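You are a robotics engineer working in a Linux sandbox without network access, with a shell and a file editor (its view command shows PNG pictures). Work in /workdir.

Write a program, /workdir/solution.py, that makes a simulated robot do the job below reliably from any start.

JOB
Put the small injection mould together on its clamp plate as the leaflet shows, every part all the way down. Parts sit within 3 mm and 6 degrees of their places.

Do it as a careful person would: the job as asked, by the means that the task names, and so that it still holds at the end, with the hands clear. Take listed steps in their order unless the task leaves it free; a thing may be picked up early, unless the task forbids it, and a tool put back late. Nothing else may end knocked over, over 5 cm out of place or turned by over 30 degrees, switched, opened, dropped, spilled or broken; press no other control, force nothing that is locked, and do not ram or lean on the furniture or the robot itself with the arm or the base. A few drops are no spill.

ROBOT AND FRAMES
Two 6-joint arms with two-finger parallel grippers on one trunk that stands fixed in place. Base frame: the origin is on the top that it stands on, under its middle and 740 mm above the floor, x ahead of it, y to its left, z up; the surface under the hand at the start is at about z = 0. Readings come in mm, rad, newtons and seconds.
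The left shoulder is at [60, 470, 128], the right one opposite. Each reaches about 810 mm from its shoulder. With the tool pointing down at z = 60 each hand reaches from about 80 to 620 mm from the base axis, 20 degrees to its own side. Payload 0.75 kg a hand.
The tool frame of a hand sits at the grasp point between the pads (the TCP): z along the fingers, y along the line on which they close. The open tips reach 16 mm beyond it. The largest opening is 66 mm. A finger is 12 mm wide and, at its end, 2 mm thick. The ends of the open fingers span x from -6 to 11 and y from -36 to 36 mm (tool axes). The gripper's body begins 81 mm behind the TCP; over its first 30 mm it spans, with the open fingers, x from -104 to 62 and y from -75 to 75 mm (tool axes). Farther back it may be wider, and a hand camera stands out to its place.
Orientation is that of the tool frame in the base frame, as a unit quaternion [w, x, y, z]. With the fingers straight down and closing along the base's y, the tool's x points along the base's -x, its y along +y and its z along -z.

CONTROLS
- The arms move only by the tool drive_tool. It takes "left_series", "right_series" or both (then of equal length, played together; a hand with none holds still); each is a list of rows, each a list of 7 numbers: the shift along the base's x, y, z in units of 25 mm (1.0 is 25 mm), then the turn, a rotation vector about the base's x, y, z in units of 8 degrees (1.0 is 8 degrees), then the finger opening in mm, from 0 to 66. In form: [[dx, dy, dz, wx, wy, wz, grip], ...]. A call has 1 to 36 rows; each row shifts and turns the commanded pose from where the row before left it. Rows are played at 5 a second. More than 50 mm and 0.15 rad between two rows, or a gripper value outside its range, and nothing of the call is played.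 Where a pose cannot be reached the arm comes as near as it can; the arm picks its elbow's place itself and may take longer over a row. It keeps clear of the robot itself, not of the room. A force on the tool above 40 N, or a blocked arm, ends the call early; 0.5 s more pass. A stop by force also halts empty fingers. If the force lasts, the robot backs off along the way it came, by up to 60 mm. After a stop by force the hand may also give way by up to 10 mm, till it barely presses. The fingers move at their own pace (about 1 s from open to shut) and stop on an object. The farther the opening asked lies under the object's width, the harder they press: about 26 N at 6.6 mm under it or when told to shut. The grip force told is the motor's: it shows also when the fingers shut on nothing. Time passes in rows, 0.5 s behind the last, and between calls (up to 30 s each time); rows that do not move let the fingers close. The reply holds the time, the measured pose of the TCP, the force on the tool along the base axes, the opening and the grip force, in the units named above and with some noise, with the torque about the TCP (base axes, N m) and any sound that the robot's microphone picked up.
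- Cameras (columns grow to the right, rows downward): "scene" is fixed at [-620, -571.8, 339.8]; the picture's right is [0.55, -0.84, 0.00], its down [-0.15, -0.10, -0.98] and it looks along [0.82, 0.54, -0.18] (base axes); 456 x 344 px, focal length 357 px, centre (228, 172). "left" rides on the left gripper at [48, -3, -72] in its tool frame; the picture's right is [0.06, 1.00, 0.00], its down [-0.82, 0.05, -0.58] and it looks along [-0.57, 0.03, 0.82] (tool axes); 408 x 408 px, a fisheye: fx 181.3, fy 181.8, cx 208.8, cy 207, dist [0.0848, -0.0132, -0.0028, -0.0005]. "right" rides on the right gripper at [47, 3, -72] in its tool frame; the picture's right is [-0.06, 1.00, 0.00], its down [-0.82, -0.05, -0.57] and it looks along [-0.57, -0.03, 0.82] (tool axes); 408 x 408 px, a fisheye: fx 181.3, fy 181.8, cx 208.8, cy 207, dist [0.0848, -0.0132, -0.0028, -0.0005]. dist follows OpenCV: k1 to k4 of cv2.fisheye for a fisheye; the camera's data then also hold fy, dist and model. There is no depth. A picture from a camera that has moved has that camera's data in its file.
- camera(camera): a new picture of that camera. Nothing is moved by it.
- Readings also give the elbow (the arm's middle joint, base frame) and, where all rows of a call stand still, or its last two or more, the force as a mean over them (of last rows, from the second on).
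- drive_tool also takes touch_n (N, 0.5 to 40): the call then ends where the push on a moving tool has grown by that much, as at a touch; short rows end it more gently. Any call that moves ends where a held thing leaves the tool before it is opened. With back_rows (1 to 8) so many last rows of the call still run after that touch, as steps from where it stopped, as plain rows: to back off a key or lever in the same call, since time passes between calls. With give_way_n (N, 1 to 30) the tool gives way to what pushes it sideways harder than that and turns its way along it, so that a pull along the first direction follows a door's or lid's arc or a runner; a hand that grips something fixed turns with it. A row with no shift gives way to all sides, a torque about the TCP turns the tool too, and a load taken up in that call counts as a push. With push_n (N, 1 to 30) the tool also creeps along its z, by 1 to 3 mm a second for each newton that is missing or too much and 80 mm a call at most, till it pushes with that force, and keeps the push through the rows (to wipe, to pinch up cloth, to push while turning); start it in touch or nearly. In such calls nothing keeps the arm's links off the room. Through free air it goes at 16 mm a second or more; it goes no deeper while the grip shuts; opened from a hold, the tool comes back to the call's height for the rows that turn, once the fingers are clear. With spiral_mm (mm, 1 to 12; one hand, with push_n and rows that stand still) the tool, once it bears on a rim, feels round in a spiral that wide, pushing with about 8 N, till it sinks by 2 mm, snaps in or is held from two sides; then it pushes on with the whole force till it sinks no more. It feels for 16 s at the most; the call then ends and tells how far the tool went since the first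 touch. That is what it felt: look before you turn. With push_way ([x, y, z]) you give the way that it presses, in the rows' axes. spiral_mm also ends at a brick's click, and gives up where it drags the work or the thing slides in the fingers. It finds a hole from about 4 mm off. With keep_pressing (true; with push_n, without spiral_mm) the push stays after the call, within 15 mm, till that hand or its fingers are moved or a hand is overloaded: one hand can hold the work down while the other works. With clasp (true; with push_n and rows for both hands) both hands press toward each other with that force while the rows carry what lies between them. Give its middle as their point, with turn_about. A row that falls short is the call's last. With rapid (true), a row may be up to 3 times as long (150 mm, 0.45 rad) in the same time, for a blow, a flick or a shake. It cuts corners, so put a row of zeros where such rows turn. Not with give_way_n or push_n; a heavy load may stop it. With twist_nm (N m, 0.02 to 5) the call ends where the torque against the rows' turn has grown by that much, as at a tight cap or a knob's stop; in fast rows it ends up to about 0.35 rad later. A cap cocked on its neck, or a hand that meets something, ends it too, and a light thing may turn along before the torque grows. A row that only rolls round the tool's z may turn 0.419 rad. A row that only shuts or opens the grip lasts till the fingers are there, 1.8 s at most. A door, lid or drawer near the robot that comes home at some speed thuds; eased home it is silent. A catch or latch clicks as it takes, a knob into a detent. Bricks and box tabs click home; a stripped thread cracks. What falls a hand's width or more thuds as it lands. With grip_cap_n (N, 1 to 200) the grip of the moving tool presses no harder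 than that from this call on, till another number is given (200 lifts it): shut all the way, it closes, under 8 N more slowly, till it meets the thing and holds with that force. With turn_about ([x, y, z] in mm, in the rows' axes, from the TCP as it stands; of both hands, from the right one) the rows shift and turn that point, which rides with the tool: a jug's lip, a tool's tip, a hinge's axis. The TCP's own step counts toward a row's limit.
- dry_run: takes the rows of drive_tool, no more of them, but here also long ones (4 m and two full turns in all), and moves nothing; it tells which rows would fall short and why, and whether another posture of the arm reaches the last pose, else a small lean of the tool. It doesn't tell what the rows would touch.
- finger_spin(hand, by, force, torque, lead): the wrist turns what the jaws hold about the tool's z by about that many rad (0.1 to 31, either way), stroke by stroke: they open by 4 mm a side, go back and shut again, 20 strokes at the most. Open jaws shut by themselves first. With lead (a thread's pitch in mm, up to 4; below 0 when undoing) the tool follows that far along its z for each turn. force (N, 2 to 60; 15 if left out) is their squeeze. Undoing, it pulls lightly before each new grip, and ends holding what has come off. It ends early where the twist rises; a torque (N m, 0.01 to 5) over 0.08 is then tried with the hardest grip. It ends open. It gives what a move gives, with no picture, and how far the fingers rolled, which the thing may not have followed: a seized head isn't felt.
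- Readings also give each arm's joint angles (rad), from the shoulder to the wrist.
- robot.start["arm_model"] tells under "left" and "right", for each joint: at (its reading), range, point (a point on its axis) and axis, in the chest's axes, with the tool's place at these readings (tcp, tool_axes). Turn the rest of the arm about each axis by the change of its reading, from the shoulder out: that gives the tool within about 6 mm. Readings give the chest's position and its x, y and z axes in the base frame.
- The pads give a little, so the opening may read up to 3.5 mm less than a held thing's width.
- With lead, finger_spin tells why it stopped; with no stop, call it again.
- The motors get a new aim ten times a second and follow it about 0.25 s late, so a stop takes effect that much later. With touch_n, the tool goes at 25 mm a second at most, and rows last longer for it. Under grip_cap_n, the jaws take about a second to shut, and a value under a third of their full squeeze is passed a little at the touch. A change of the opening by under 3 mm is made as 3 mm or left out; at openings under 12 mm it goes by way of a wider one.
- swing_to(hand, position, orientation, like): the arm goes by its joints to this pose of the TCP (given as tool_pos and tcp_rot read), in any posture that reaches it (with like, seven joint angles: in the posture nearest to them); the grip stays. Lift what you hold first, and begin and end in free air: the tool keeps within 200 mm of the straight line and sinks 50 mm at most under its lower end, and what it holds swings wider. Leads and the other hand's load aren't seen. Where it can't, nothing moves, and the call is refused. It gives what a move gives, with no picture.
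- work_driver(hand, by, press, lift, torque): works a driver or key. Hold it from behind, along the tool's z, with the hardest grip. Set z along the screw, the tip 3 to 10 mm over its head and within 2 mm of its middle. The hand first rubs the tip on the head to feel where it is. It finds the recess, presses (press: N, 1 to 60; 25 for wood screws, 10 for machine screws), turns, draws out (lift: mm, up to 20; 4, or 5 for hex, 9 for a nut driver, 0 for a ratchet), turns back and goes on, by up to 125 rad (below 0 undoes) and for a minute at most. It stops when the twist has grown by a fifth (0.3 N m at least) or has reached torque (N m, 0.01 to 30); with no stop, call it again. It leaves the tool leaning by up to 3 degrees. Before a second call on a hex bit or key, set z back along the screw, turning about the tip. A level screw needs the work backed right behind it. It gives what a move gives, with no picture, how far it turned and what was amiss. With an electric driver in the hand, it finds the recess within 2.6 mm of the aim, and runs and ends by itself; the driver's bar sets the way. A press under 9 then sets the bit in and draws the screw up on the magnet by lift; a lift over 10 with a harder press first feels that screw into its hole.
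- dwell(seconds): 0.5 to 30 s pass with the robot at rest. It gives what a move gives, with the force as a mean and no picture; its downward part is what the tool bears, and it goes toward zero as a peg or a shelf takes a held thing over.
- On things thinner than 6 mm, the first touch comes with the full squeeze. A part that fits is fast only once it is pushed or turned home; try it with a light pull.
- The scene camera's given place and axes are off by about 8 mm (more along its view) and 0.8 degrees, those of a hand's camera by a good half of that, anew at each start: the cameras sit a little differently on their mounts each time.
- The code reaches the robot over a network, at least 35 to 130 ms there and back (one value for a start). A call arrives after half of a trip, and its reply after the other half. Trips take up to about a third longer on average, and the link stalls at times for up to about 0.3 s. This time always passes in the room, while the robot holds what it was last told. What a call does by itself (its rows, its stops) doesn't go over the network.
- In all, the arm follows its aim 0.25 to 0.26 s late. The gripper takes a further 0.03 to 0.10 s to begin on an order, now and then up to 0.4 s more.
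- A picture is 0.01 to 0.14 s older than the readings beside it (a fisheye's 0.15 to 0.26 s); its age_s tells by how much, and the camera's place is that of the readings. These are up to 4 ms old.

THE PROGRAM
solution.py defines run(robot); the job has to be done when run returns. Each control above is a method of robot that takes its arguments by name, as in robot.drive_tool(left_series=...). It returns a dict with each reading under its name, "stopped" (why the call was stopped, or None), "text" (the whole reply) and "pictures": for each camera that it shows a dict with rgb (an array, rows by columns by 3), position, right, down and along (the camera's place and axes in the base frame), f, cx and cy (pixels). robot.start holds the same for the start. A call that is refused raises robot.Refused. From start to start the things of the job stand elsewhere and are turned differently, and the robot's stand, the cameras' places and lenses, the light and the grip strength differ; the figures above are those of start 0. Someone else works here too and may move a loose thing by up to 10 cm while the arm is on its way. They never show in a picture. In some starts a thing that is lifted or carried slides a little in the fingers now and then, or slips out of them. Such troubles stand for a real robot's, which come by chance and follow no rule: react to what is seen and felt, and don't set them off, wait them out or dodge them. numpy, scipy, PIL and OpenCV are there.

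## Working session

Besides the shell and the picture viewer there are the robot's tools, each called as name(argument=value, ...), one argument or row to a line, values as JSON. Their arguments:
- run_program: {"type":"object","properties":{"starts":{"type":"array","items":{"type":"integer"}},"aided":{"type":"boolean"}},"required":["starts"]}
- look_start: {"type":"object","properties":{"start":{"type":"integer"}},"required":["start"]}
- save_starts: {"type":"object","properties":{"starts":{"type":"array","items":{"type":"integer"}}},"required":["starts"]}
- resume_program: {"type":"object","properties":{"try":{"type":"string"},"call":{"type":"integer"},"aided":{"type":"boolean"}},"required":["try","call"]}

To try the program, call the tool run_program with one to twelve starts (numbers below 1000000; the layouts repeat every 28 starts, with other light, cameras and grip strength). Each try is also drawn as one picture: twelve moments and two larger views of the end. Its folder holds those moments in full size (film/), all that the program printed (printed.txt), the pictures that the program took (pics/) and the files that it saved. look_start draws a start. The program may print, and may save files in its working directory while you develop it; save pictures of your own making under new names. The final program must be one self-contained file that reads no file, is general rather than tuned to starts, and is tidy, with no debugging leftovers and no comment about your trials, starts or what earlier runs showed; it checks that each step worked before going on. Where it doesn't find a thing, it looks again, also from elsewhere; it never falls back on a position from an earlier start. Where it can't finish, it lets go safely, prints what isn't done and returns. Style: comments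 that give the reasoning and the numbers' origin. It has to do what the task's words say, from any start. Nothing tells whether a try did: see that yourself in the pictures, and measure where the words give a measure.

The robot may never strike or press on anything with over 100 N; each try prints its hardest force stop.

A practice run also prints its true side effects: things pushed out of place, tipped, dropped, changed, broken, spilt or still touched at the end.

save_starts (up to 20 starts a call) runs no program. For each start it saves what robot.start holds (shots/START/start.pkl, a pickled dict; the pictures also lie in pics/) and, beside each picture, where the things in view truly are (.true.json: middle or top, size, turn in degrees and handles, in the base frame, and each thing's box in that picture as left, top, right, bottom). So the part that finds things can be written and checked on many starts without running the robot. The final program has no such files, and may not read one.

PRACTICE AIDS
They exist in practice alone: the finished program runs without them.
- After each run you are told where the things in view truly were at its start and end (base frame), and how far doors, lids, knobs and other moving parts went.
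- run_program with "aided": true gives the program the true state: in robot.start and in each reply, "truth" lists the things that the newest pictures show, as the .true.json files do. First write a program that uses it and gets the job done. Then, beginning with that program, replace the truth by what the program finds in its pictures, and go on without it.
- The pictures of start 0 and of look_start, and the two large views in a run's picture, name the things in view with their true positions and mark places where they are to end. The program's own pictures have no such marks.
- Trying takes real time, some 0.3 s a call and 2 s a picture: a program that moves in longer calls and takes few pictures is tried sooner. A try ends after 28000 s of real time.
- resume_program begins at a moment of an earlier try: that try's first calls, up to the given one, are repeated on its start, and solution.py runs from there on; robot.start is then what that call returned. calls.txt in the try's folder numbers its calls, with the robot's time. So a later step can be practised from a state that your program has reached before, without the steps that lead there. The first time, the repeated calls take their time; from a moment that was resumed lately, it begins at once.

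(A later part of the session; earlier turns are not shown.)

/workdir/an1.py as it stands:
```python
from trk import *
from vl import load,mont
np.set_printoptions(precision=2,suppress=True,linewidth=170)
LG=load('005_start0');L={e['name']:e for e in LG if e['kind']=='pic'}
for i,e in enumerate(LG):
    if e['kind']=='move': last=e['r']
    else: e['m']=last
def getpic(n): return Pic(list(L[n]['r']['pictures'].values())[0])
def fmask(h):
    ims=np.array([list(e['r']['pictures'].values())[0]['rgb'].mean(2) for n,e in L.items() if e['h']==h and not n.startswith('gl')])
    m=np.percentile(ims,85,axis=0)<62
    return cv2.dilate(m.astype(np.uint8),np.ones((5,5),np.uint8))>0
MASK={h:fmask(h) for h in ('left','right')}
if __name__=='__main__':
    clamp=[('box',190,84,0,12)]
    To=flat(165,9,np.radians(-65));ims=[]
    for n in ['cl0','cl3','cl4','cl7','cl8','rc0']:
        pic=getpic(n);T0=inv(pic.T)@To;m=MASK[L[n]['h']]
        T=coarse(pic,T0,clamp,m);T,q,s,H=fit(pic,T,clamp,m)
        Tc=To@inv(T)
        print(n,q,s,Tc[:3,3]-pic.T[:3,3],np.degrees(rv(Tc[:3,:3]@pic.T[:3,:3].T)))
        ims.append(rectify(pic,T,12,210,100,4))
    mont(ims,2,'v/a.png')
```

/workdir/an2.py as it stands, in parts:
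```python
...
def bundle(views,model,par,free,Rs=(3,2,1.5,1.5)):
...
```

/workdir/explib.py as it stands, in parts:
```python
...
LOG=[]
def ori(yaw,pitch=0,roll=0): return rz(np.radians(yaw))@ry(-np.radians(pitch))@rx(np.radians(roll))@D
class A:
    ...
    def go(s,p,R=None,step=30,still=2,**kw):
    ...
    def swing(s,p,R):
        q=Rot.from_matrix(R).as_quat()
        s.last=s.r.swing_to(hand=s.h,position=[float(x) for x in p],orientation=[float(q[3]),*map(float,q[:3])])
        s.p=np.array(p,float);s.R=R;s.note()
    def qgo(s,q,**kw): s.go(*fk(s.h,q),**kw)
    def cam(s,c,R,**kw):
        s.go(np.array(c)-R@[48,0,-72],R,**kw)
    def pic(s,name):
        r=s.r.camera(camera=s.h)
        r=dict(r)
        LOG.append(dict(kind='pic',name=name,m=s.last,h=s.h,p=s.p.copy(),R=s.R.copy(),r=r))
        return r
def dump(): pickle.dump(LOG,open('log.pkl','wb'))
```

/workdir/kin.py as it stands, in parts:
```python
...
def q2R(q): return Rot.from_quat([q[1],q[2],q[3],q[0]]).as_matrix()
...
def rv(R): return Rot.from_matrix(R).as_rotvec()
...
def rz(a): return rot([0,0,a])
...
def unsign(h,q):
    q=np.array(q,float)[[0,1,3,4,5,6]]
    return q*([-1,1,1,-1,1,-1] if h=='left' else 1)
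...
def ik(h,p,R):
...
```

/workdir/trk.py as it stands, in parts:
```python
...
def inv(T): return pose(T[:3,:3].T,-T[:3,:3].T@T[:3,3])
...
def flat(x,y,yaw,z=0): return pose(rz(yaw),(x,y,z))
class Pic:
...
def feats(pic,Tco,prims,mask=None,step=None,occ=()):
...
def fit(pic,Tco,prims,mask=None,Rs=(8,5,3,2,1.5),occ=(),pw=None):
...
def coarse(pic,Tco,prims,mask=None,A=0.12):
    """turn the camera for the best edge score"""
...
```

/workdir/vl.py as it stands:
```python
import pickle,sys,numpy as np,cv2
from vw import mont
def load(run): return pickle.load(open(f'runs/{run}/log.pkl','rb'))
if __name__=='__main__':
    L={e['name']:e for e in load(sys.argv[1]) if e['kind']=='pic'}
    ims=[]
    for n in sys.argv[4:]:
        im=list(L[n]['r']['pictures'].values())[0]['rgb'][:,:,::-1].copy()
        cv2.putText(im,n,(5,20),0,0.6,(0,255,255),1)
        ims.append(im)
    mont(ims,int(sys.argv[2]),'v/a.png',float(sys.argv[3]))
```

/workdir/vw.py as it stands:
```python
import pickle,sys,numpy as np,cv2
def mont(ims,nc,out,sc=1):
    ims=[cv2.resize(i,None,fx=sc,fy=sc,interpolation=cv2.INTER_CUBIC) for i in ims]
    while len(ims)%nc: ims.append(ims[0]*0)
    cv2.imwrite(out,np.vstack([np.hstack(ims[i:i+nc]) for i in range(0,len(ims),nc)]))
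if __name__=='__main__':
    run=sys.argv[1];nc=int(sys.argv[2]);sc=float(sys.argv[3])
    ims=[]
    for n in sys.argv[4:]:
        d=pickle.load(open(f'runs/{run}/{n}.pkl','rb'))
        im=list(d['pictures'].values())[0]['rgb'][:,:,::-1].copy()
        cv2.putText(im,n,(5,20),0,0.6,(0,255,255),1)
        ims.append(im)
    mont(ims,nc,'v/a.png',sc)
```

run_program(
  starts=[0],
  aided=true,
)

```text
start 0: the program crashed; ended at 160 s after 149 calls; force stops 0; side effects: none; picture: runs/006_start0/film.png
truly, at the start (base frame, mm): mould clamp plate middle [165.0, 9.0, 54.0], turned -65.0 degrees; spacer block middle [17.0, 121.0, 22.0], turned -119.0 degrees; spacer block middle [-10.0, 189.0, 22.0], turned -80.0 degrees; ejector pin plate middle [127.0, 265.0, 39.0], turned -79.0 degrees; return spring middle [0.0, -107.0, 31.0], turned -108.0 degrees; return spring middle [-12.0, -144.0, 31.0], turned -108.0 degrees; core plate middle [243.0, 302.0, 10.0], turned -82.0 degrees; core insert middle [55.0, -112.0, 12.0], turned -83.0 degrees; core insert middle [68.0, -197.0, 12.0], turned -72.0 degrees; cavity plate middle [225.0, -198.0, 11.0], turned -102.0 degrees; sprue bush middle [-24.0, -184.0, 30.0], turned -108.0 degrees; locating ring middle [93.0, -272.0, 6.0], turned -63.0 degrees; sensor cover middle [559.0, 511.0, 25.0], turned -89.0 degrees; sensor cover middle [557.0, 571.0, 25.0], turned -89.0 degrees; brass bush middle [554.0, -461.0, 15.0], turned 0.0 degrees; sensor cover middle [630.0, 511.0, 25.0], turned -93.0 degrees
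truly, at the end (base frame, mm): mould clamp plate middle [165.0, 9.0, 54.0], turned -65.0 degrees; spacer block middle [17.0, 121.0, 22.0], turned -119.0 degrees; spacer block middle [20.0, 213.0, 22.0], turned -115.0 degrees; ejector pin plate middle [127.0, 265.0, 39.0], turned -79.0 degrees; return spring middle [0.0, -107.0, 31.0], turned -108.0 degrees; return spring middle [-12.0, -144.0, 31.0], turned -108.0 degrees; core plate middle [237.0, 315.0, 10.0], turned -91.0 degrees; core insert middle [55.0, -112.0, 12.0], turned -83.0 degrees; core insert middle [68.0, -197.0, 12.0], turned -72.0 degrees; cavity plate middle [225.0, -198.0, 11.0], turned -102.0 degrees; sprue bush middle [-24.0, -184.0, 30.0], turned -108.0 degrees; locating ring middle [93.0, -272.0, 6.0], turned -63.0 degrees; parts block middle [-13.0, -147.0, 13.0], turned -108.0 degrees; mould leaflet middle [463.0, -20.0, 133.0], turned -100.0 degrees; sensor cover middle [557.0, 571.0, 25.0], turned -89.0 degrees; parts bin middle [630.0, 540.0, 60.0], turned -89.0 degrees
Traceback (most recent call last):
  File "solution.py", line 71, in run
    try: main(robot)
         ~~~~^^^^^^^
  File "solution.py", line 108, in main
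    Rr.cam(c,ori(y,p));Rr.pic(f'rc{i}')
    ~~~~~~^^^^^^^^^^^^
  File "solution.py", line 63, in cam
    s.go(np.array(c)-R@[48,0,-72],R,**kw)
    ~~~~^^^^^^^^^^^^^^^^^^^^^^^^^^^^^^^^^
  File "solution.py", line 41, in go
    assert ik(s.h,p,R) is not None,p
           ^^^^^^^^^^^^^^^^^^^^^^^
AssertionError: [165.  48. 228.]
```

```bash
cd /workdir; head -5 runs/006_start0/printed.txt | cut -c1-250; cat > an3.py <<'E'
from trk import *
from vl import load
np.set_printoptions(precision=1,suppress=True,linewidth=170)
LG=load('006_start0');q0=None
for e in LG:
    if e['kind']=='mark':
        print(e['name']);j=0
        if e['name']=='cal': break
        mode=e['name']
    elif e['h']=='left':
        r=e['r'];q=ik('left',r['left_tool_pos'],q2R(r['left_tcp_rot']));qc=ik('left',e['p'],e['R'])
        if q0 is None: q0=qc;print(q0,1000*(q-qc));continue
        if mode=='single':
            print(f'{1000*(qc-q0)[j//10]:.0f}:',np.round(1000*(q-q0)).astype(int),end='\n' if j%5==4 else ' ');j+=1
        else: print(f'{1000*(qc-q0)[1]:.0f}',1000*(q-q0),1000*(q-qc))
E
python3 an3.py
```

```text
Traceback (most recent call last):
[-1.3  0.4  1.2  0.   1.6  0. ] [ 3.   3.5 14.4  0.   6.5 -6.2]
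stair
10 [ 2.  10.1  9.   3.4  7.6  2.8] [-1.   0.1 19.  -2.6 -2.4 -0.2]
20 [ 2.4 23.5 -3.6 10.5 14.2  3.2] [-3.6  3.5 16.4 -1.5 -5.8 -2.8]
30 [  6.3  35.9 -19.1  16.6  26.2   7.3] [-2.7  5.9 10.9 -1.4 -3.8 -1.7]
40 [ 10.1  43.6 -24.9  18.4  32.5  11.1] [-1.9  3.6 15.1 -5.6 -7.5 -0.9]
50 [ 12.2  50.3 -30.   26.2  40.9  13.4] [-2.8  0.3 20.  -3.8 -9.1 -1.6]
60 [ 14.7  64.5 -46.9  34.1  53.6  17.6] [-3.3  4.5 13.1 -1.9 -6.4 -0.4]
70 [ 18.2  72.6 -54.4  36.   61.2  21.2] [-2.8  2.6 15.6 -6.  -8.8  0.2]
60 [ 18.3  74.3 -57.3  35.5  66.8  21.5] [ 0.3 14.3  2.7 -0.5  6.8  3.5]
50 [ 15.   73.6 -56.7  34.7  64.2  18.1] [-0.  23.6 -6.7  4.7 14.2  3.1]
40 [ 12.9  74.9 -53.2  29.   53.4  15.6] [  0.9  34.9 -13.2   5.   13.4   3.6]
30 [  9.8  74.  -33.9  21.5  35.   11.9] [ 0.8 44.  -3.9  3.5  5.   2.9]
20 [  7.9  67.2 -26.4  12.6  26.   11.6] [ 1.9 47.2 -6.4  0.6  6.   5.6]
10 [  3.1  55.  -10.8  11.9  12.6   6.6] [ 0.1 45.  -0.8  5.9  2.6  3.6]
0 [ 1.3 47.2 -6.2  1.4  6.2  4.9] [ 1.3 47.2 -6.2  1.4  6.2  4.9]
-10 [ -0.4  33.9  11.8  -5.1 -10.3   4.9] [ 2.6 43.9  1.8  0.9 -0.3  7.9]
-20 [ -4.8  22.8  19.6  -5.7 -17.   -8.2] [ 1.2 42.8 -0.4  6.3  3.  -2.2]
-30 [ -7.9  15.3  26.2 -13.2 -26.3 -11.2] [ 1.1 45.3 -3.8  4.8  3.7 -2.2]
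-40 [-10.6   3.5  40.8 -20.7 -39.4 -13.4] [ 1.4 43.5  0.8  3.3  0.6 -1.4]
-50 [-11.1  -9.9  54.2 -28.6 -52.4 -13.5] [ 3.9 40.1  4.2  1.4 -2.4  1.5]
-60 [-15.6 -13.8  55.2 -29.  -52.4 -16.5] [ 2.4 46.2 -4.8  7.   7.6  1.5]
-70 [-18.3 -25.2  65.5 -38.  -62.9 -18.6] [ 2.7 44.8 -4.5  4.   7.1  2.4]
-60 [-19.1 -25.5  66.3 -36.4 -62.2 -19.5] [-1.1 34.5  6.3 -0.4 -2.2 -1.5]
-50 [-18.  -27.1  63.1 -31.1 -51.1 -18.9] [-3.  22.9 13.1 -1.1 -1.1 -3.9]
-40 [-15.7 -26.5  54.5 -26.7 -42.3 -16.9] [-3.7 13.5 14.5 -2.7 -2.3 -4.9]
-30 [ -9.9 -27.1  49.1 -24.4 -39.4 -11.3] [-0.9  2.9 19.1 -6.4 -9.4 -2.3]
-20 [ -9.8 -19.4  39.4 -15.8 -28.9 -11.5] [-3.8  0.6 19.4 -3.8 -8.9 -5.5]
-10 [ -6.2  -8.9  28.   -7.9 -14.9  -8.2] [-3.2  1.1 18.  -1.9 -4.9 -5.2]
0 [-2.6  1.6 15.9 -2.5 -7.  -4.5] [-2.6  1.6 15.9 -2.5 -7.  -4.5]
dwell
0 [-1.9  5.6 11.8  1.3 -1.8 -3.9] [-1.9  5.6 11.8  1.3 -1.8 -3.9]
0 [-1.9  5.6 11.8  1.3 -1.8 -3.9] [-1.9  5.6 11.8  1.3 -1.8 -3.9]
0 [-1.9  5.6 11.8  1.3 -1.8 -3.9] [-1.9  5.6 11.8  1.3 -1.8 -3.9]
single
6: [ 0  7  9  1 -1 -2] 12: [ 7  8  7  1  1 -2] 18: [15  9  5  0  1  0] 21: [20  7  8 -1 -3  1] 9: [ 8  8  7  1 -2 -2]
-0: [-1  7  9  1  0 -4] -9: [-5  8  7 -1 -3 -4] -18: [-17   9   6   0   0  -4] -21: [-20   8   6   0   0  -2] -0: [-6  8  6  2  0 -2]
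20: [-4 26  4  1  3 -3] 40: [-2 46  7  2  0 -1] 60: [-2 70  7  2  1  0] 70: [-2 74  4  2 -3  0] 30: [-2 75  4  1 -1  0]
0: [-2 46  4  0 -2 -1] -30: [-2 16  3  1  1 -2] -60: [ -2 -19   5   0  -1   0] -70: [ -1 -31   8   1  -3   0] 0: [-1 -1 10  1 -1  0]
20: [ 0  2 20  1 -2  0] 40: [-1  3 40  1 -3  0] 60: [ 1  4 56 -3 -3  1] 70: [-1  5 73 -1 -2  1] 30: [ 0  5 50 -1 -1  0]
0: [-2  6 18  0  1 -1] -30: [-2  4 -1  0 -6 -1] -60: [ -2   5 -45  -1   0  -1] -70: [ -2   5 -57  -1   1   0] 0: [-2  5 -8  0  0 -1]
12: [-2  5  0  8  0 -1] 24: [-1  7 -2 16  4  0] 36: [-1  7 -1 28  4  0] 42: [-2  6  0 38  3 -1] 18: [-1  8  1 25  1 -1]
-0: [-1  8  2  0  1  1] -18: [ -1   7   3 -15   1  -1] -36: [ -1   6   5 -31  -1   0] -42: [ -2   7   3 -34   0  -1] -0: [-2  7  3 -5  1 -1]
20: [-1  8  3  0 14  0] 40: [-2  7  3  0 32 -1] 60: [-1  7  4 -1 54  1] 70: [-2  7  3  0 63  0] 30: [-1  7  4  0 38  0]
-0: [-1  8  3 -1  8 -1] -30: [ -2   8   2   0 -25  -1] -60: [ -2   8   3   2 -55  -1] -70: [ -1   8   3  -1 -62  -1] -0: [-2  9  2  0 -8 -1]
6: [-2  9  2  0 -4  1] 12: [-2  8  5  0 -5  3] 18: [-2  8  5  0 -5  9] 21: [-2  8  4  0 -5 14] 9: [-3  7  6  3 -6  5]
-0: [-2  7  5  3 -6 -2] -9: [ -2   7   5   3  -6 -10] -18: [ -2   7   5   3  -6 -14] -21: [ -2   7   6  -2  -7 -18] -0: [-2  7  6 -2 -7 -4]
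cal
```

```bash
cd /workdir; cat > e4.py <<'E'
def run(robot):
    try: main(robot)
    finally: dump()
def mark(n): LOG.append(dict(kind='mark',name=n))
def main(robot):
    L=A(robot,'left');Rr=A(robot,'right')
    Rr.swing([300,-400,300],ori(30))
    L.swing([200,30,190],ori(-75))
    q0=ik('left',L.p,L.R)
    sg=np.array([.3,1,-1,.6,1,.3])
    mark('time')
    for k in (3,4,5):
        L.qgo(q0+sg*k*.01,still=0)
        for i in range(3): L.go(L.p,still=0)
    mark('small')
    for k in np.arange(5.2,7.1,.2): L.qgo(q0+sg*k*.01,still=3)
    mark('back')
    for k in np.arange(5,-1.1,-.5): L.qgo(q0+sg*k*.01,still=3)
    for k in np.arange(-1.2,-3.1,-.2): L.qgo(q0+sg*k*.01,still=3)
    mark('cal')
    L.go([300,350,200],ori(-30,-15))
    Rr.go([225,-198,200],ori(80))
    for i,(c,y,p) in enumerate([([165,-30,280],90,0),([190,-60,220],115,0),([130,-60,220],60,0),([230,-40,230],160,0),([200,-140,170],105,20),([150,-120,230],90,-15),([170,0,220],90,15),([120,-220,260],80,0),([80,-230,170],100,0),([230,-230,170],60,0)]):
        Rr.cam(c,ori(y,p));Rr.pic(f'rc{i}')
    Rr.go([300,-330,200],ori(30,-15))
    for g in (66,40,20,0):
        Rr.g=g;Rr.go(Rr.p,still=5);Rr.pic(f'gr{g}')
    Rr.g=66
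    # the left gripper seen from above by the right camera
    Rr.go([262,-130,290],ori(90,20))
    L.go([280,250,250],ori(-60))
    L.go([255,70,165],ori(-65,40))
    Rr.go([255,-50,270],ori(90,20));Rr.pic('g0')
    R0=L.R
    L.go(L.p,R0@rz(np.pi/2));Rr.pic('g1')
    L.go(L.p,R0@rz(np.pi*.9));Rr.pic('g2')
E
cat kin.py explib.py e4.py > solution.py
```

```text
(no output)
```

run_program(
  starts=[0],
  aided=true,
)

```text
start 0: the program ran to its end; ended at 116 s after 87 calls; force stops 0; side effects: none; picture: runs/007_start0/film.png
truly, at the start (base frame, mm): mould clamp plate middle [165.0, 9.0, 54.0], turned -65.0 degrees; spacer block middle [17.0, 121.0, 22.0], turned -119.0 degrees; spacer block middle [-10.0, 189.0, 22.0], turned -80.0 degrees; ejector pin plate middle [127.0, 265.0, 39.0], turned -79.0 degrees; return spring middle [0.0, -107.0, 31.0], turned -108.0 degrees; return spring middle [-12.0, -144.0, 31.0], turned -108.0 degrees; core plate middle [243.0, 302.0, 10.0], turned -82.0 degrees; core insert middle [55.0, -112.0, 12.0], turned -83.0 degrees; core insert middle [68.0, -197.0, 12.0], turned -72.0 degrees; cavity plate middle [225.0, -198.0, 11.0], turned -102.0 degrees; sprue bush middle [-24.0, -184.0, 30.0], turned -108.0 degrees; locating ring middle [93.0, -272.0, 6.0], turned -63.0 degrees; sensor cover middle [559.0, 511.0, 25.0], turned -89.0 degrees; sensor cover middle [557.0, 571.0, 25.0], turned -89.0 degrees; brass bush middle [554.0, -461.0, 15.0], turned 0.0 degrees; sensor cover middle [630.0, 511.0, 25.0], turned -93.0 degrees
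truly, at the end (base frame, mm): mould clamp plate middle [165.0, 9.0, 54.0], turned -65.0 degrees; spacer block middle [17.0, 121.0, 22.0], turned -119.0 degrees; spacer block middle [-10.0, 189.0, 22.0], turned -80.0 degrees; ejector pin plate middle [127.0, 265.0, 39.0], turned -79.0 degrees; return spring middle [0.0, -107.0, 31.0], turned -108.0 degrees; return spring middle [-12.0, -144.0, 31.0], turned -108.0 degrees; core plate middle [243.0, 302.0, 10.0], turned -82.0 degrees; core insert middle [55.0, -112.0, 12.0], turned -83.0 degrees; core insert middle [68.0, -197.0, 12.0], turned -72.0 degrees; cavity plate middle [225.0, -198.0, 11.0], turned -102.0 degrees; sprue bush middle [-24.0, -184.0, 30.0], turned -108.0 degrees; locating ring middle [93.0, -272.0, 6.0], turned -63.0 degrees; mould leaflet middle [463.0, -20.0, 133.0], turned -100.0 degrees; parts block middle [-13.0, -147.0, 13.0], turned -108.0 degrees
```

```bash
cd /workdir; cat > an3.py <<'E'
from trk import *
from vl import load
np.set_printoptions(precision=1,suppress=True,linewidth=170)
LG=load('007_start0');q0=None
for e in LG:
    if e['kind']=='mark':
        print(e['name']);j=0
        if e['name']=='cal': break
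    elif e['h']=='left':
        r=e['r'];q=unsign('left',r['left_joint angles']);qc=ik('left',e['p'],e['R'])
        if q0 is None: q0=qc;p0=e['p'];continue
        print(f'{1000*(qc-q0)[1]:.0f}',np.round(1000*(q-q0)).astype(int),np.round(1000*(q-qc)).astype(int),r['left_tool_pos']-p0,r['time_s'])
E
python3 an3.py
```

```text
time
30 [  8  32 -11  14  22  10] [-1  2 19 -4 -8  1] [  5.9   2.5 -11.2] 3.8
30 [  8  32 -11  14  22  12] [-1  2 19 -4 -8  3] [  6.1   2.5 -11.3] 4.6
30 [  8  32 -11  14  22  12] [-1  2 19 -4 -8  3] [  6.1   2.5 -11.3] 5.3
30 [  8  32 -11  14  22  12] [-1  2 19 -4 -8  3] [  6.1   2.5 -11.3] 6.1
40 [ 10  39 -18  23  29  12] [ -2  -1  22  -1 -11   0] [  8.1   2.8 -12.7] 6.8
40 [ 10  39 -18  23  29  12] [ -2  -1  22  -1 -11   0] [  8.2   2.8 -12.7] 7.6
40 [ 10  39 -18  23  29  12] [ -2  -1  22  -1 -11   0] [  8.2   2.8 -12.7] 8.4
40 [ 10  39 -18  23  29  12] [ -2  -1  22  -1 -11   0] [  8.2   2.8 -12.7] 9.2
50 [ 13  58 -41  28  52  17] [-2  8  9 -2  2  2] [ 11.3   2.4 -13.9] 9.9
50 [ 13  58 -42  28  52  17] [-2  8  8 -2  2  2] [ 11.4   2.2 -13.8] 10.7
50 [ 13  58 -42  28  52  17] [-2  8  8 -2  2  2] [ 11.4   2.2 -13.8] 11.5
50 [ 13  58 -42  28  52  17] [-2  8  8 -2  2  2] [ 11.4   2.2 -13.8] 12.2
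small
52 [ 13  58 -42  28  52  17] [-3  6 10 -3  0  1] [ 11.4   2.2 -13.8] 13.6
54 [ 15  58 -42  30  52  19] [-1  4 12 -2 -2  3] [ 12.2   2.9 -13.7] 15.0
56 [ 15  58 -42  30  52  19] [-2  2 14 -4 -4  2] [ 12.2   2.9 -13.7] 16.3
58 [ 17  58 -42  30  52  20] [-1  0 16 -5 -6  2] [ 13.    3.  -13.9] 17.7
60 [ 17  61 -42  30  52  20] [-1  1 18 -6 -8  2] [ 13.2   3.  -15.2] 19.1
62 [ 19  70 -51  37  61  22] [ 0  8 11  0 -1  3] [ 15.4   3.1 -16.6] 20.4
64 [ 19  70 -51  37  61  22] [ 0  6 13 -1 -3  3] [ 15.4   3.1 -16.6] 21.8
66 [ 19  70 -51  37  61  22] [-1  4 15 -3 -5  2] [ 15.4   3.1 -16.6] 23.2
68 [ 19  70 -51  37  61  22] [-2  2 17 -4 -7  1] [ 16.    3.4 -16.6] 24.5
70 [ 20  74 -56  37  68  24] [-1  4 14 -5 -2  3] [ 15.9   3.7 -16.9] 26.0
back
50 [ 17  74 -44  31  49  20] [ 2 24  6  1 -1  5] [ 14.6   1.8 -20.5] 27.4
45 [ 15  74 -44  31  49  19] [ 1 29  1  4  4  5] [ 13.2   1.3 -20.4] 28.8
40 [ 15  74 -42  26  43  19] [ 3 34 -2  2  3  7] [ 12.    0.5 -21.3] 30.1
35 [ 10  74 -42  26  43  15] [-1 39 -7  5  8  4] [ 10.4  -0.1 -21.5] 31.5
30 [ 10  74 -30  23  33  13] [ 1 44  0  5  3  4] [  9.2  -0.2 -24.9] 32.9
25 [  6  74 -30  23  33  10] [-2 49 -5  8  8  2] [  7.5  -0.7 -24.8] 34.2
20 [  6  67 -27  12  26  10] [ 0 47 -7  0  6  4] [  6.   -1.9 -23.3] 35.7
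15 [  6  65 -25  12  26  10] [  1  50 -10   3  11   5] [  6.   -1.3 -22.5] 37.1
10 [  3  56 -16  12  17   6] [ 0 46 -6  6  7  3] [  3.9  -1.7 -21.5] 38.5
5 [-1 47 -2  9  5  5] [-3 42  3  6  0  3] [  2.1  -1.5 -21.3] 39.8
0 [-1 47 -4  5  5  5] [-1 47 -4  5  5  5] [  1.3  -1.8 -20.8] 41.3
-5 [-2 35  8  5 -4  3] [-1 40  3  8  1  4] [ -0.2  -0.8 -18.7] 42.7
-10 [-2 35  8 -5 -5 -2] [ 1 45 -2  1  5  1] [ -1.9  -2.  -18.7] 44.0
-12 [-2 35  8 -5 -5 -2] [ 1 47 -4  2  7  1] [ -1.9  -2.  -18.7] 45.4
-14 [ -2  26  17  -5 -14  -2] [ 2 40  3  3  0  2] [ -2.2  -1.3 -17.3] 46.8
-16 [ -2  26  17  -5 -14  -2] [ 3 42  1  5  2  3] [ -2.2  -1.3 -17.3] 48.1
-18 [ -4  25  17  -5 -14  -4] [ 1 43 -1  6  4  1] [ -3.   -1.5 -17. ] 49.5
-20 [ -4  23  19  -7 -14  -4] [ 2 43 -1  5  6  2] [ -3.5  -1.3 -16.5] 50.9
-22 [ -4  23  19  -7 -14  -4] [ 2 45 -3  6  8  2] [ -3.5  -1.3 -16.5] 52.2
-24 [ -6  21  20  -7 -14  -4] [ 1 45 -4  7 10  3] [ -3.5  -1.1 -16. ] 53.6
-26 [ -8  14  34  -9 -28  -4] [ 0 40  8  7 -2  4] [ -4.9  -1.  -16.5] 55.0
-28 [ -8  14  34  -9 -28  -4] [ 0 42  6  8  0  4] [ -4.9  -1.  -16.5] 56.3
-30 [ -8  13  34  -9 -28  -6] [ 1 43  4  9  2  3] [ -5.7  -1.1 -16.2] 57.7
cal
```

```bash
cd /workdir; cat > an4.py <<'E'
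from trk import *
from vl import load,mont
import an1
from an2 import bundle
np.set_printoptions(precision=2,suppress=True,linewidth=170)
P={}
for run in ('005','006','007'):
    for e in load(run+'_start0'):
        if e['kind']=='move': last=e['r']
        if e['kind']=='pic':
            e.setdefault('m',last);e['pic']=Pic(list(e['r']['pictures'].values())[0]);P[run[2]+e['name']]=e
def truth(e,name,k=0):
    t=[t for t in e['r']['truth'] if t['name']==name]
    if len(t)<=k: return None
    t=t[k];return flat(t['centre'][0],t['centre'][1],np.radians(t['yaw']),t['foot_top_z'][0])
def views(names,name,prims,k=0):
    V=[]
    for n in names:
        e=P[n];pic=e['pic'];To=truth(e,name,k);m=an1.MASK[e['h']]
        if To is None: print(n,'no truth');continue
        T=coarse(pic,inv(pic.T)@To,prims,m);T,q,s,H=fit(pic,T,prims,m,Rs=(5,3,2))
        Tc=To@inv(T);print(n,round(q,2),round(s,2),Tc[:3,3]-pic.T[:3,3],np.degrees(rv(Tc[:3,:3]@pic.T[:3,:3].T)))
        V.append([pic,T,m])
    return V
def ej(t=12,w=52,hy=17,hr=3.5,x1=20,r1=3,h1=78,x2=38,r2=4,h2=64):
    p=[('box',94,w,0,t)]
    for s in (-1,1): p+=[('ring',0,s*hy,hr,t),('cyl',s*x1,0,r1,t,h1-2),('ring',s*x1,0,r1-1,h1),('cyl',s*x2,0,r2,t,h2-2),('ring',s*x2,0,r2-1.3,h2)]
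    return p
def core(t=20,w=56,px=62,pr=5.6,x1=20,r1=11,x2=38,r2=4.6,d=8,r3=3.6):
    p=[('box',150,w,0,t)]
    for s in (-1,1): p+=[('ring',s*px,0,pr,t),('ring',s*x1,0,r1,t),('ring',s*x2,0,r2,t)]
    return p
def cav(t=22,w=56,px=62,pr=5.6,r=5.6):
    return [('box',150,w,0,t),('ring',px,0,pr,t),('ring',-px,0,pr,t),('ring',0,0,r,t)]
def spa(l=24,t=44,pr=5.6,dy=19,dr=3.6):
    return [('box',l,56,0,t),('ring',0,0,pr,t),('ring',0,dy,dr,t),('ring',0,-dy,dr,t)]
import inspect
def go(names,name,f,free=None,k=0):
    par={a:b.default for a,b in inspect.signature(f).parameters.items()}
    V=views(names,name,f(),k);par=bundle(V,f,par,free or list(par));return V,f(**par)
def crop(V,pr,i,size=460):
    pic,T,m=V[i];uv=feats(pic,T,pr,m)[1];c=(uv.max(0)+uv.min(0))/2;h=(uv.max(0)-uv.min(0)).max()/2+8
    sc=size/(2*h);M=np.array([[sc,0,size/2-sc*c[0]],[0,sc,size/2-sc*c[1]]])
    im=cv2.warpAffine(pic.rgb[:,:,::-1],M,(size,size),flags=cv2.INTER_CUBIC)
    for u in uv@M[:,:2].T+M[:,2]: cv2.circle(im,tuple((u*16).round().astype(int)),11,(0,255,0),-1,cv2.LINE_AA,4)
    return im
if __name__=='__main__':
    ims=[]
    V,pr=go(['6ej0','6ej1','6ej2','5ej1','5ej2','5ej3'],'ejector pin plate',ej);ims+=[crop(V,pr,i) for i in (1,4)]
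    V,pr=go(['6co0','6co1','6co2','6co3','6lc9','5co1'],'core plate',core,['t','w','px','pr','x1','r1','x2','r2']);ims+=[crop(V,pr,i) for i in (0,2)]
    V,pr=go(['5r0','5r1','7rc9','7rc7'],'cavity plate',cav);ims+=[crop(V,pr,i) for i in (0,1)]
    V,pr=go(['6sp0','6sp1','6sp2','6lc10'],'spacer block',spa,k=0);ims+=[crop(V,pr,i) for i in (0,2)]
    mont(ims,4,'v/a.png')
E
rm v/a.png; python3 an4.py
```

```text
6ej0 0.77 0.31 [4.8  1.69 1.51] [ 1.7  -2.04  0.2 ]
6ej1 0.75 0.31 [1.79 0.64 3.19] [ 0.74 -2.28 -0.06]
6ej2 0.68 0.33 [-1.57  2.    3.69] [ 1.45 -2.5   0.2 ]
5ej1 0.5 0.29 [ 2.95  0.31 -2.72] [ 2.49  0.17 -0.76]
5ej2 0.41 0.35 [0.49 0.17 0.99] [ 2.78 -0.23 -0.38]
5ej3 0.55 0.3 [ 0.95  3.06 -5.11] [2.09 4.62 0.22]
{'t': '13.84+-0.04', 'w': '52.14+-0.03', 'hy': '17.09+-0.03', 'hr': '3.24+-0.02', 'x1': '20.09+-0.01', 'r1': '2.49+-0.01', 'h1': '79.20+-0.09', 'x2': '38.13+-0.02', 'r2': '3.50+-0.01', 'h2': '64.70+-0.08'}
6co0 0.9 0.23 [1.2  0.84 2.13] [ 2.08 -1.95  0.22]
6co1 0.86 0.24 [ 1.1  -0.33  1.96] [ 2.12 -1.33  0.4 ]
6co2 0.85 0.26 [3.37 1.61 0.72] [ 0.69 -0.36  0.32]
6co3 0.84 0.21 [2.   2.2  0.61] [1.01 0.07 0.4 ]
6lc9 0.94 0.25 [0.55 0.77 2.05] [ 2.35 -2.24  0.66]
5co1 0.77 0.24 [2.56 0.46 2.38] [ 2.01 -1.95 -0.02]
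{'t': '20.04+-0.09', 'w': '56.08+-0.03', 'px': '61.94+-0.03', 'pr': '5.14+-0.02', 'x1': '19.99+-0.01', 'r1': '10.86+-0.01', 'x2': '37.96+-0.03', 'r2': '4.11+-0.02'}
5r0 0.94 0.26 [3.35 4.08 5.08] [-0.25  0.77  1.06]
5r1 0.93 0.28 [-1.52  2.61  4.4 ] [0.09 0.79 1.14]
7rc9 0.97 0.24 [3.61 4.13 4.66] [-0.5   0.59  1.12]
7rc7 0.96 0.22 [2.51 3.45 6.23] [-0.38  0.34  0.95]
{'t': '22.28+-0.12', 'w': '55.66+-0.05', 'px': '62.12+-0.04', 'pr': '5.20+-0.03', 'r': '5.81+-0.03'}
6sp0 0.97 0.23 [3.41 0.18 3.69] [ 0.54 -2.6   0.38]
6sp1 1.0 0.12 [3.05 1.71 4.  ] [-0.31 -1.93  0.9 ]
6sp2 0.95 0.18 [3.35 3.05 2.61] [ 0.45 -1.39  0.76]
6lc10 0.97 0.23 [7.33 0.58 4.41] [ 0.84 -1.93 -0.26]
{'l': '23.76+-0.09', 't': '44.38+-0.20', 'pr': '5.27+-0.06', 'dy': '19.00+-0.06', 'dr': '3.29+-0.05'}
```

View /workdir/v/a.png

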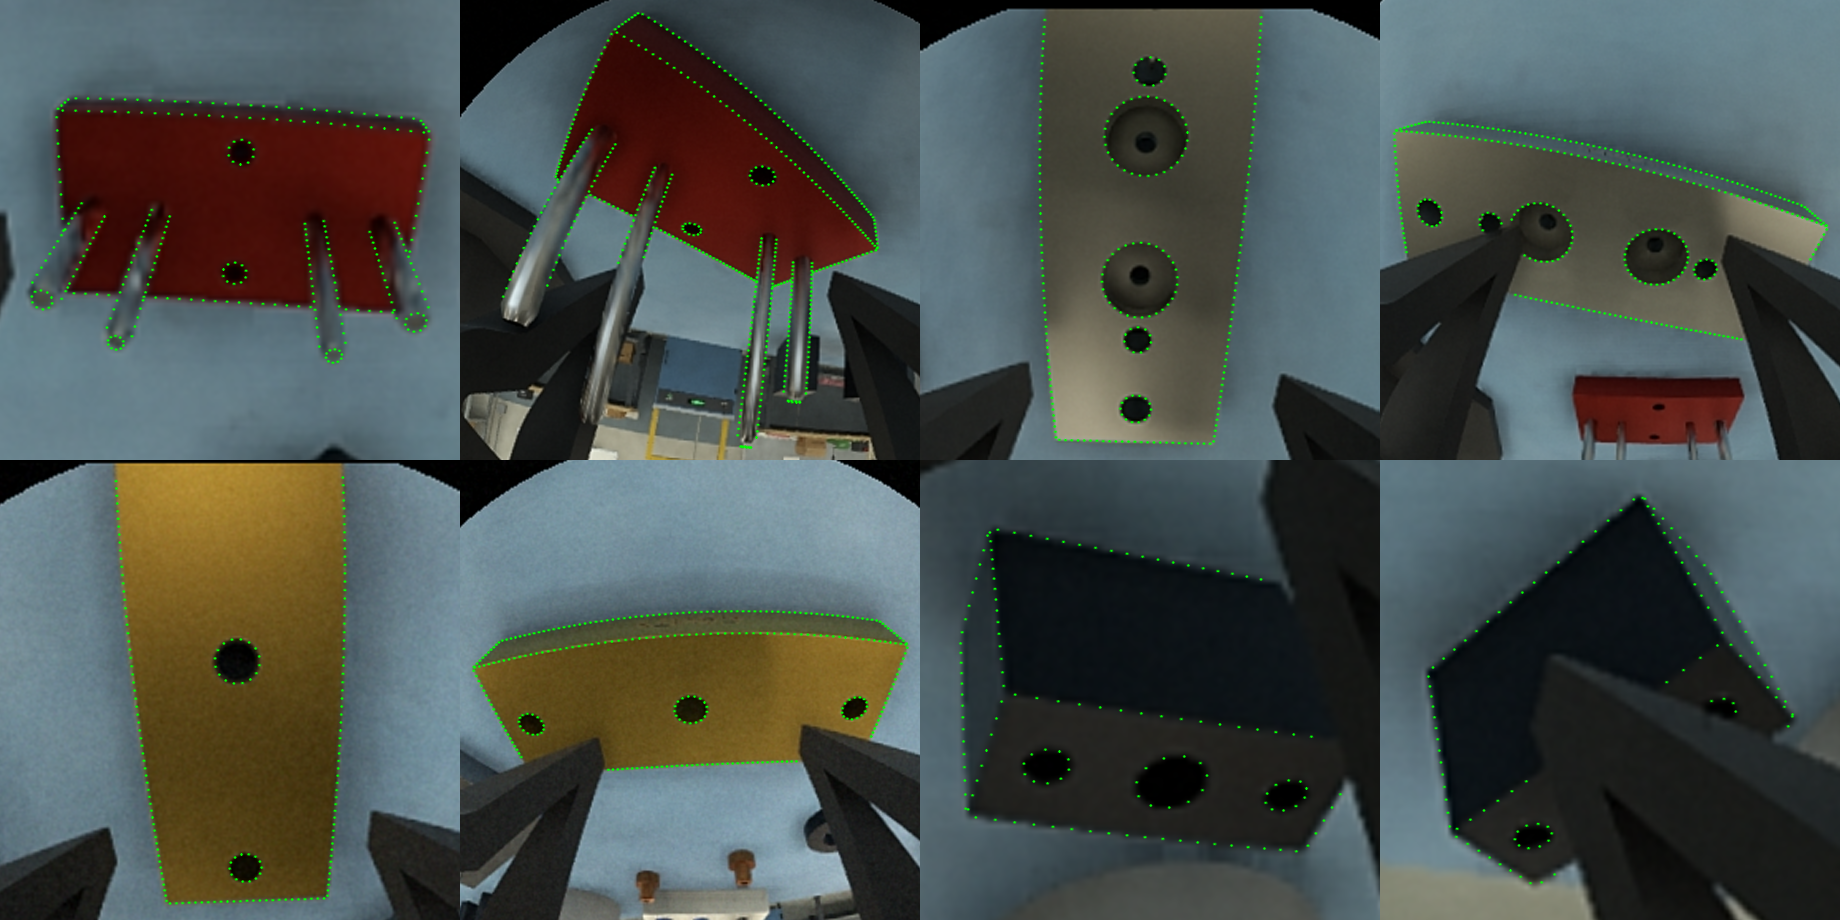

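```bash
cd /workdir; cat > an5.py <<'E'
from an4 import *
import trk
def ins(r=10.5,h=10,r2=6.5,H=24,r3=3,ch=1.5):
    return [('cyl',0,0,r,0,h),('ring',0,0,r,0),('ring',0,0,r,h),('cyl',0,0,r2,h,H-ch),('ring',0,0,r2-ch,H),('ring',0,0,r3,H)]
def ring(r=26,ri=13.5,H=11):
    return [('cyl',0,0,r,0,H),('ring',0,0,r,0),('ring',0,0,r,H),('ring',0,0,ri,H)]
def block(w=40,t=26,x1=-42,x2=-4,x3=38,rs=8,rsi=5,rb=13,hb=48,zb=34,rbi=8):
    p=[('box',124,w,0,t)]
    for x in (x1,x2): p+=[('cyl',x,0,rs,t,46),('ring',x,0,rs,46),('ring',x,0,rsi,46)]
    return p+[('cyl',x3,0,rb,t,hb-1),('ring',x3,0,rb,t),('ring',x3,0,rb-1,hb),('ring',x3,0,rbi,hb)]
ims=[]
for n in ('5r5','5r6','5r4'):
    V=views([n],'core insert',ins(),1)
    ims+=[crop(V,[('ring',0,0,10.5,0),('ring',0,0,5,24)],0)]
for e in P.values(): e['r']['truth']=[t for t in e['r']['truth'] if t['name']!='parts block']+[dict(name='parts block',centre=[-13,-147,13],yaw=-108,foot_top_z=[0,26])]
V,pr=go(['5r2','5r3','7rc8'],'locating ring',ring,['ri','H']);ims+=[crop(V,pr,1)]
V,pr=go(['5r8','5r9','5r10','5r11','5r12','5r7'],'parts block',block,['w','t','x1','x2','x3','rs','rsi','rb','hb','rbi'])
ims+=[crop(V,pr,1),crop(V,pr,3)]
for i in (2,3):
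    pic,T,m=V[i];ims+=[crop([[pic,T@flat(38,0,0),m]],[('ring',0,0,13,48),('ring',0,0,13,26)],0)]
for n in ('7g0','7g1','7g2','6gl20'): ims.append(cv2.resize(P[n]['pic'].rgb[:,:,::-1] if 'l' in n else P[n]['pic'].rgb[60:330,70:340,::-1],(460,460),interpolation=cv2.INTER_CUBIC))
mont(ims,4,'v/a.png')
E
rm v/a.png; python3 an5.py
```

```text
5r5 0.85 0.28 [1.85 6.13 6.12] [-1.18  0.9  -0.06]
5r6 0.84 0.26 [-1.23  7.15 11.41] [-3.13  0.56 -0.88]
5r4 0.86 0.22 [0.22 2.77 4.35] [ 0.59 -0.05 -2.21]
5r2 0.88 0.19 [6.86 1.48 5.73] [ 1.6   3.21 -0.47]
5r3 0.89 0.23 [-1.05  5.66  5.74] [-0.51  1.18 -5.07]
7rc8 0.85 0.22 [ 4.66 -1.4   9.75] [ 1.85  1.28 -0.41]
{'ri': '13.25+-0.02', 'H': '11.02+-0.65'}
5r8 0.68 0.29 [3.14 6.49 7.86] [-0.77  1.36  0.66]
5r9 0.74 0.3 [4.2  6.2  8.24] [-0.79  1.5   0.83]
5r10 0.73 0.25 [-3.14  1.94  8.6 ] [-0.68  0.06  0.85]
5r11 0.68 0.26 [-2.73 -0.64  9.63] [ 0.35 -0.27  0.82]
5r12 0.77 0.25 [-2.85  1.56  8.4 ] [-0.64 -0.06  0.88]
5r7 0.74 0.27 [1.28 4.19 8.94] [-0.45  0.3   0.67]
{'w': '39.85+-0.03', 't': '26.71+-0.04', 'x1': '-41.99+-0.07', 'x2': '-4.02+-0.07', 'x3': '38.00+-0.06', 'rs': '7.42+-0.01', 'rsi': '4.81+-0.03', 'rb': '12.57+-0.02', 'hb': '49.11+-0.06', 'rbi': '6.90+-0.03'}
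```

View /workdir/v/a.png

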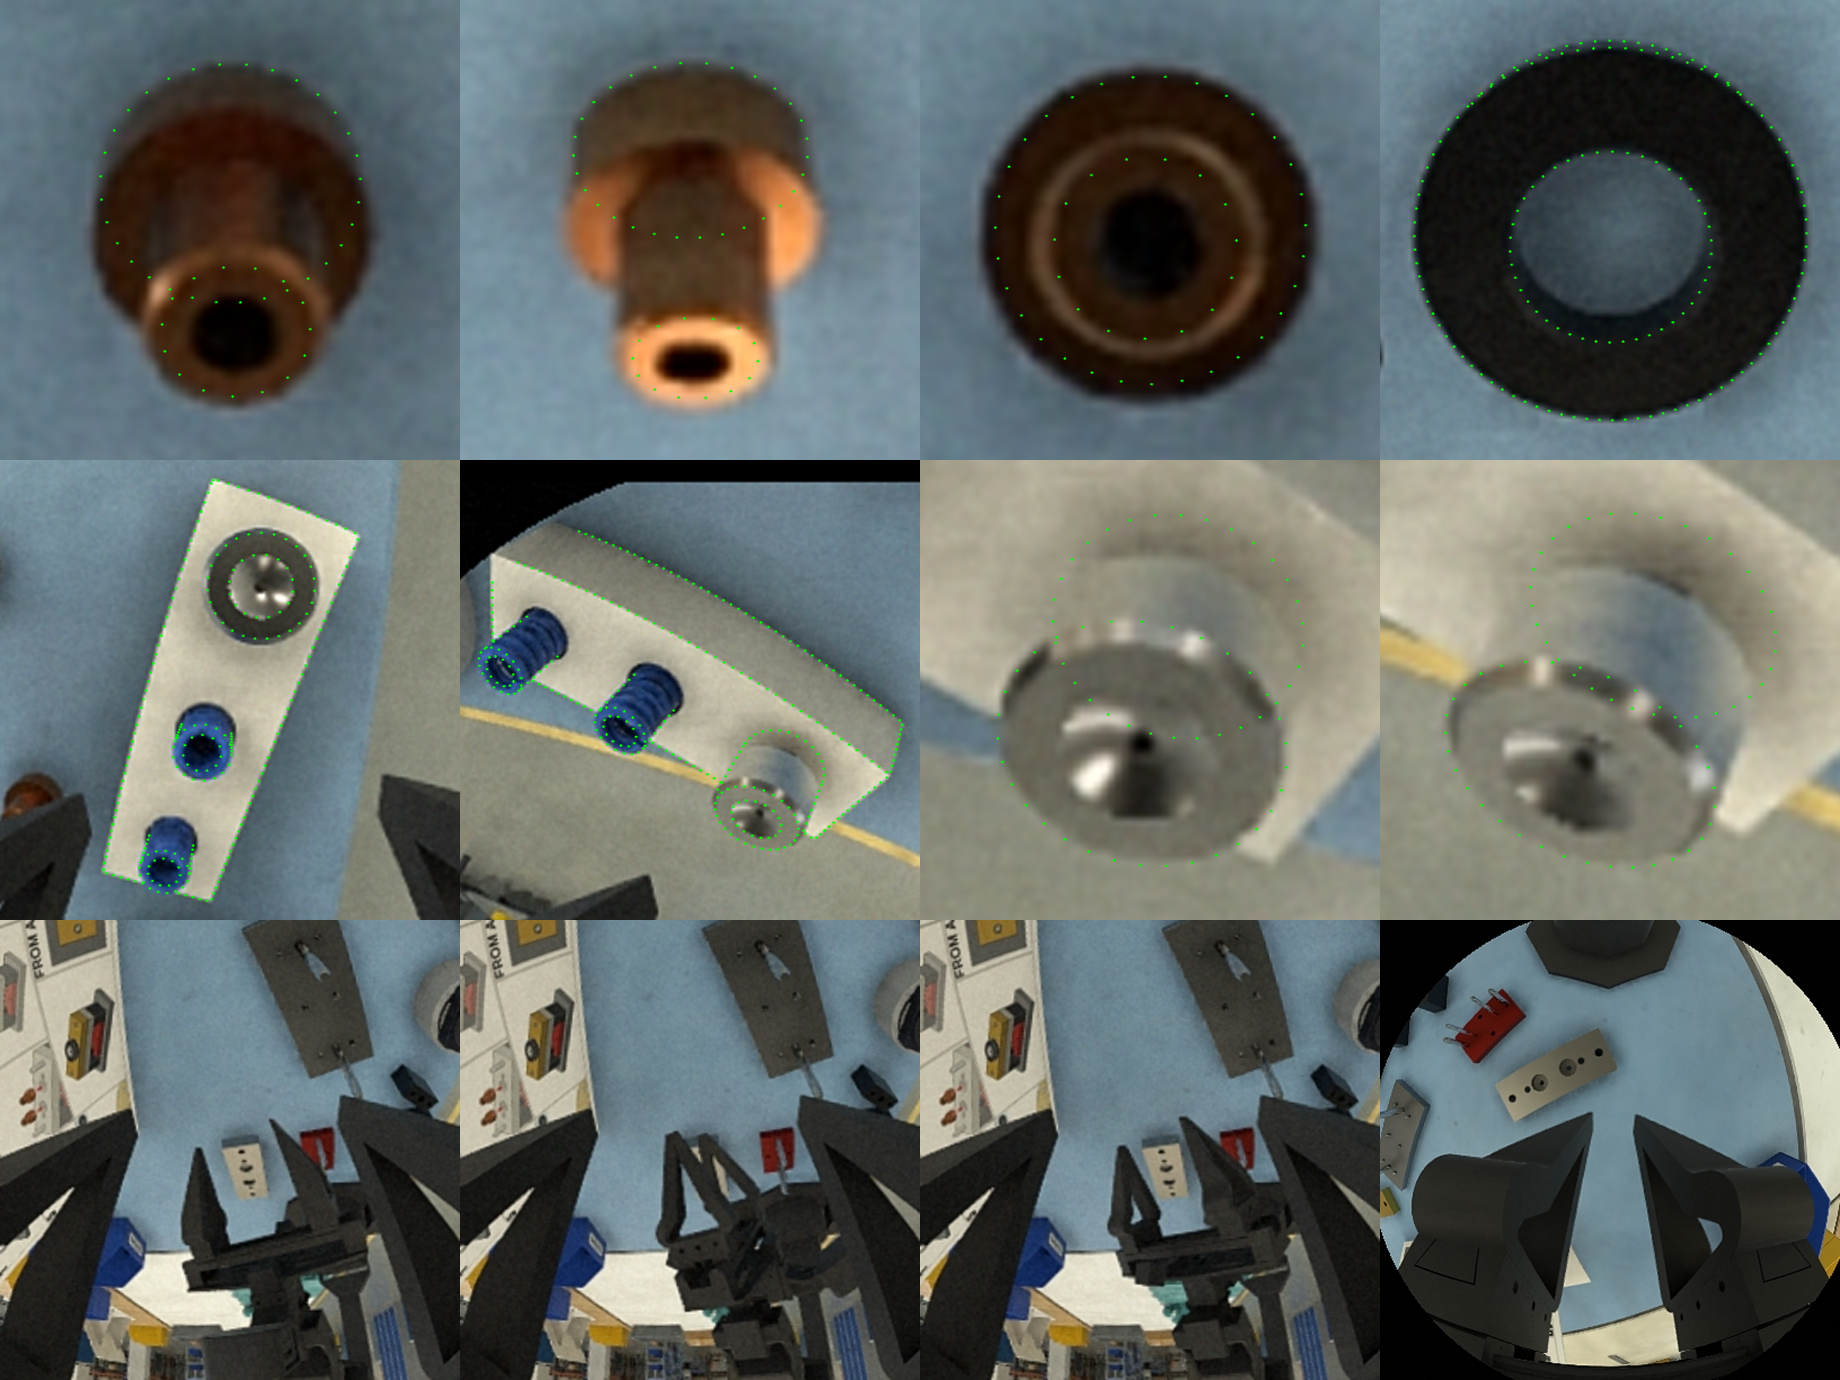

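```bash
cd /workdir; cat > an6.py <<'E'
from an4 import *
ims=[]
for n in ('6gl66','6gl20','7gr40','7gr0'):
    e=P[n];print(n,e['m'][e['h']+'_finger_gap'],e['pic'].c,e['pic'].f)
    im=(255*(e['pic'].rgb[130:370,0:408,::-1]/255.)**.6).astype(np.uint8)
    im=cv2.resize(im,None,fx=2.25,fy=2.25,interpolation=cv2.INTER_CUBIC)
    for x in range(0,408,50): cv2.putText(im,f'|{x}',(int((x+.5)*2.25)-2,12),0,.4,(0,255,255))
    for y in range(150,370,50): cv2.putText(im,f'-{y}',(0,int((y-130+.5)*2.25)+4),0,.4,(0,255,255))
    ims.append(im)
mont(ims,2,'v/a.png')
E
rm v/a.png; python3 an6.py
```

```text
6gl66 66.1 [208.8 207. ] [181.3 181.8]
6gl20 20.1 [208.8 207. ] [181.3 181.8]
7gr40 39.9 [208.8 207. ] [181.3 181.8]
7gr0 0.0 [208.8 207. ] [181.3 181.8]
```

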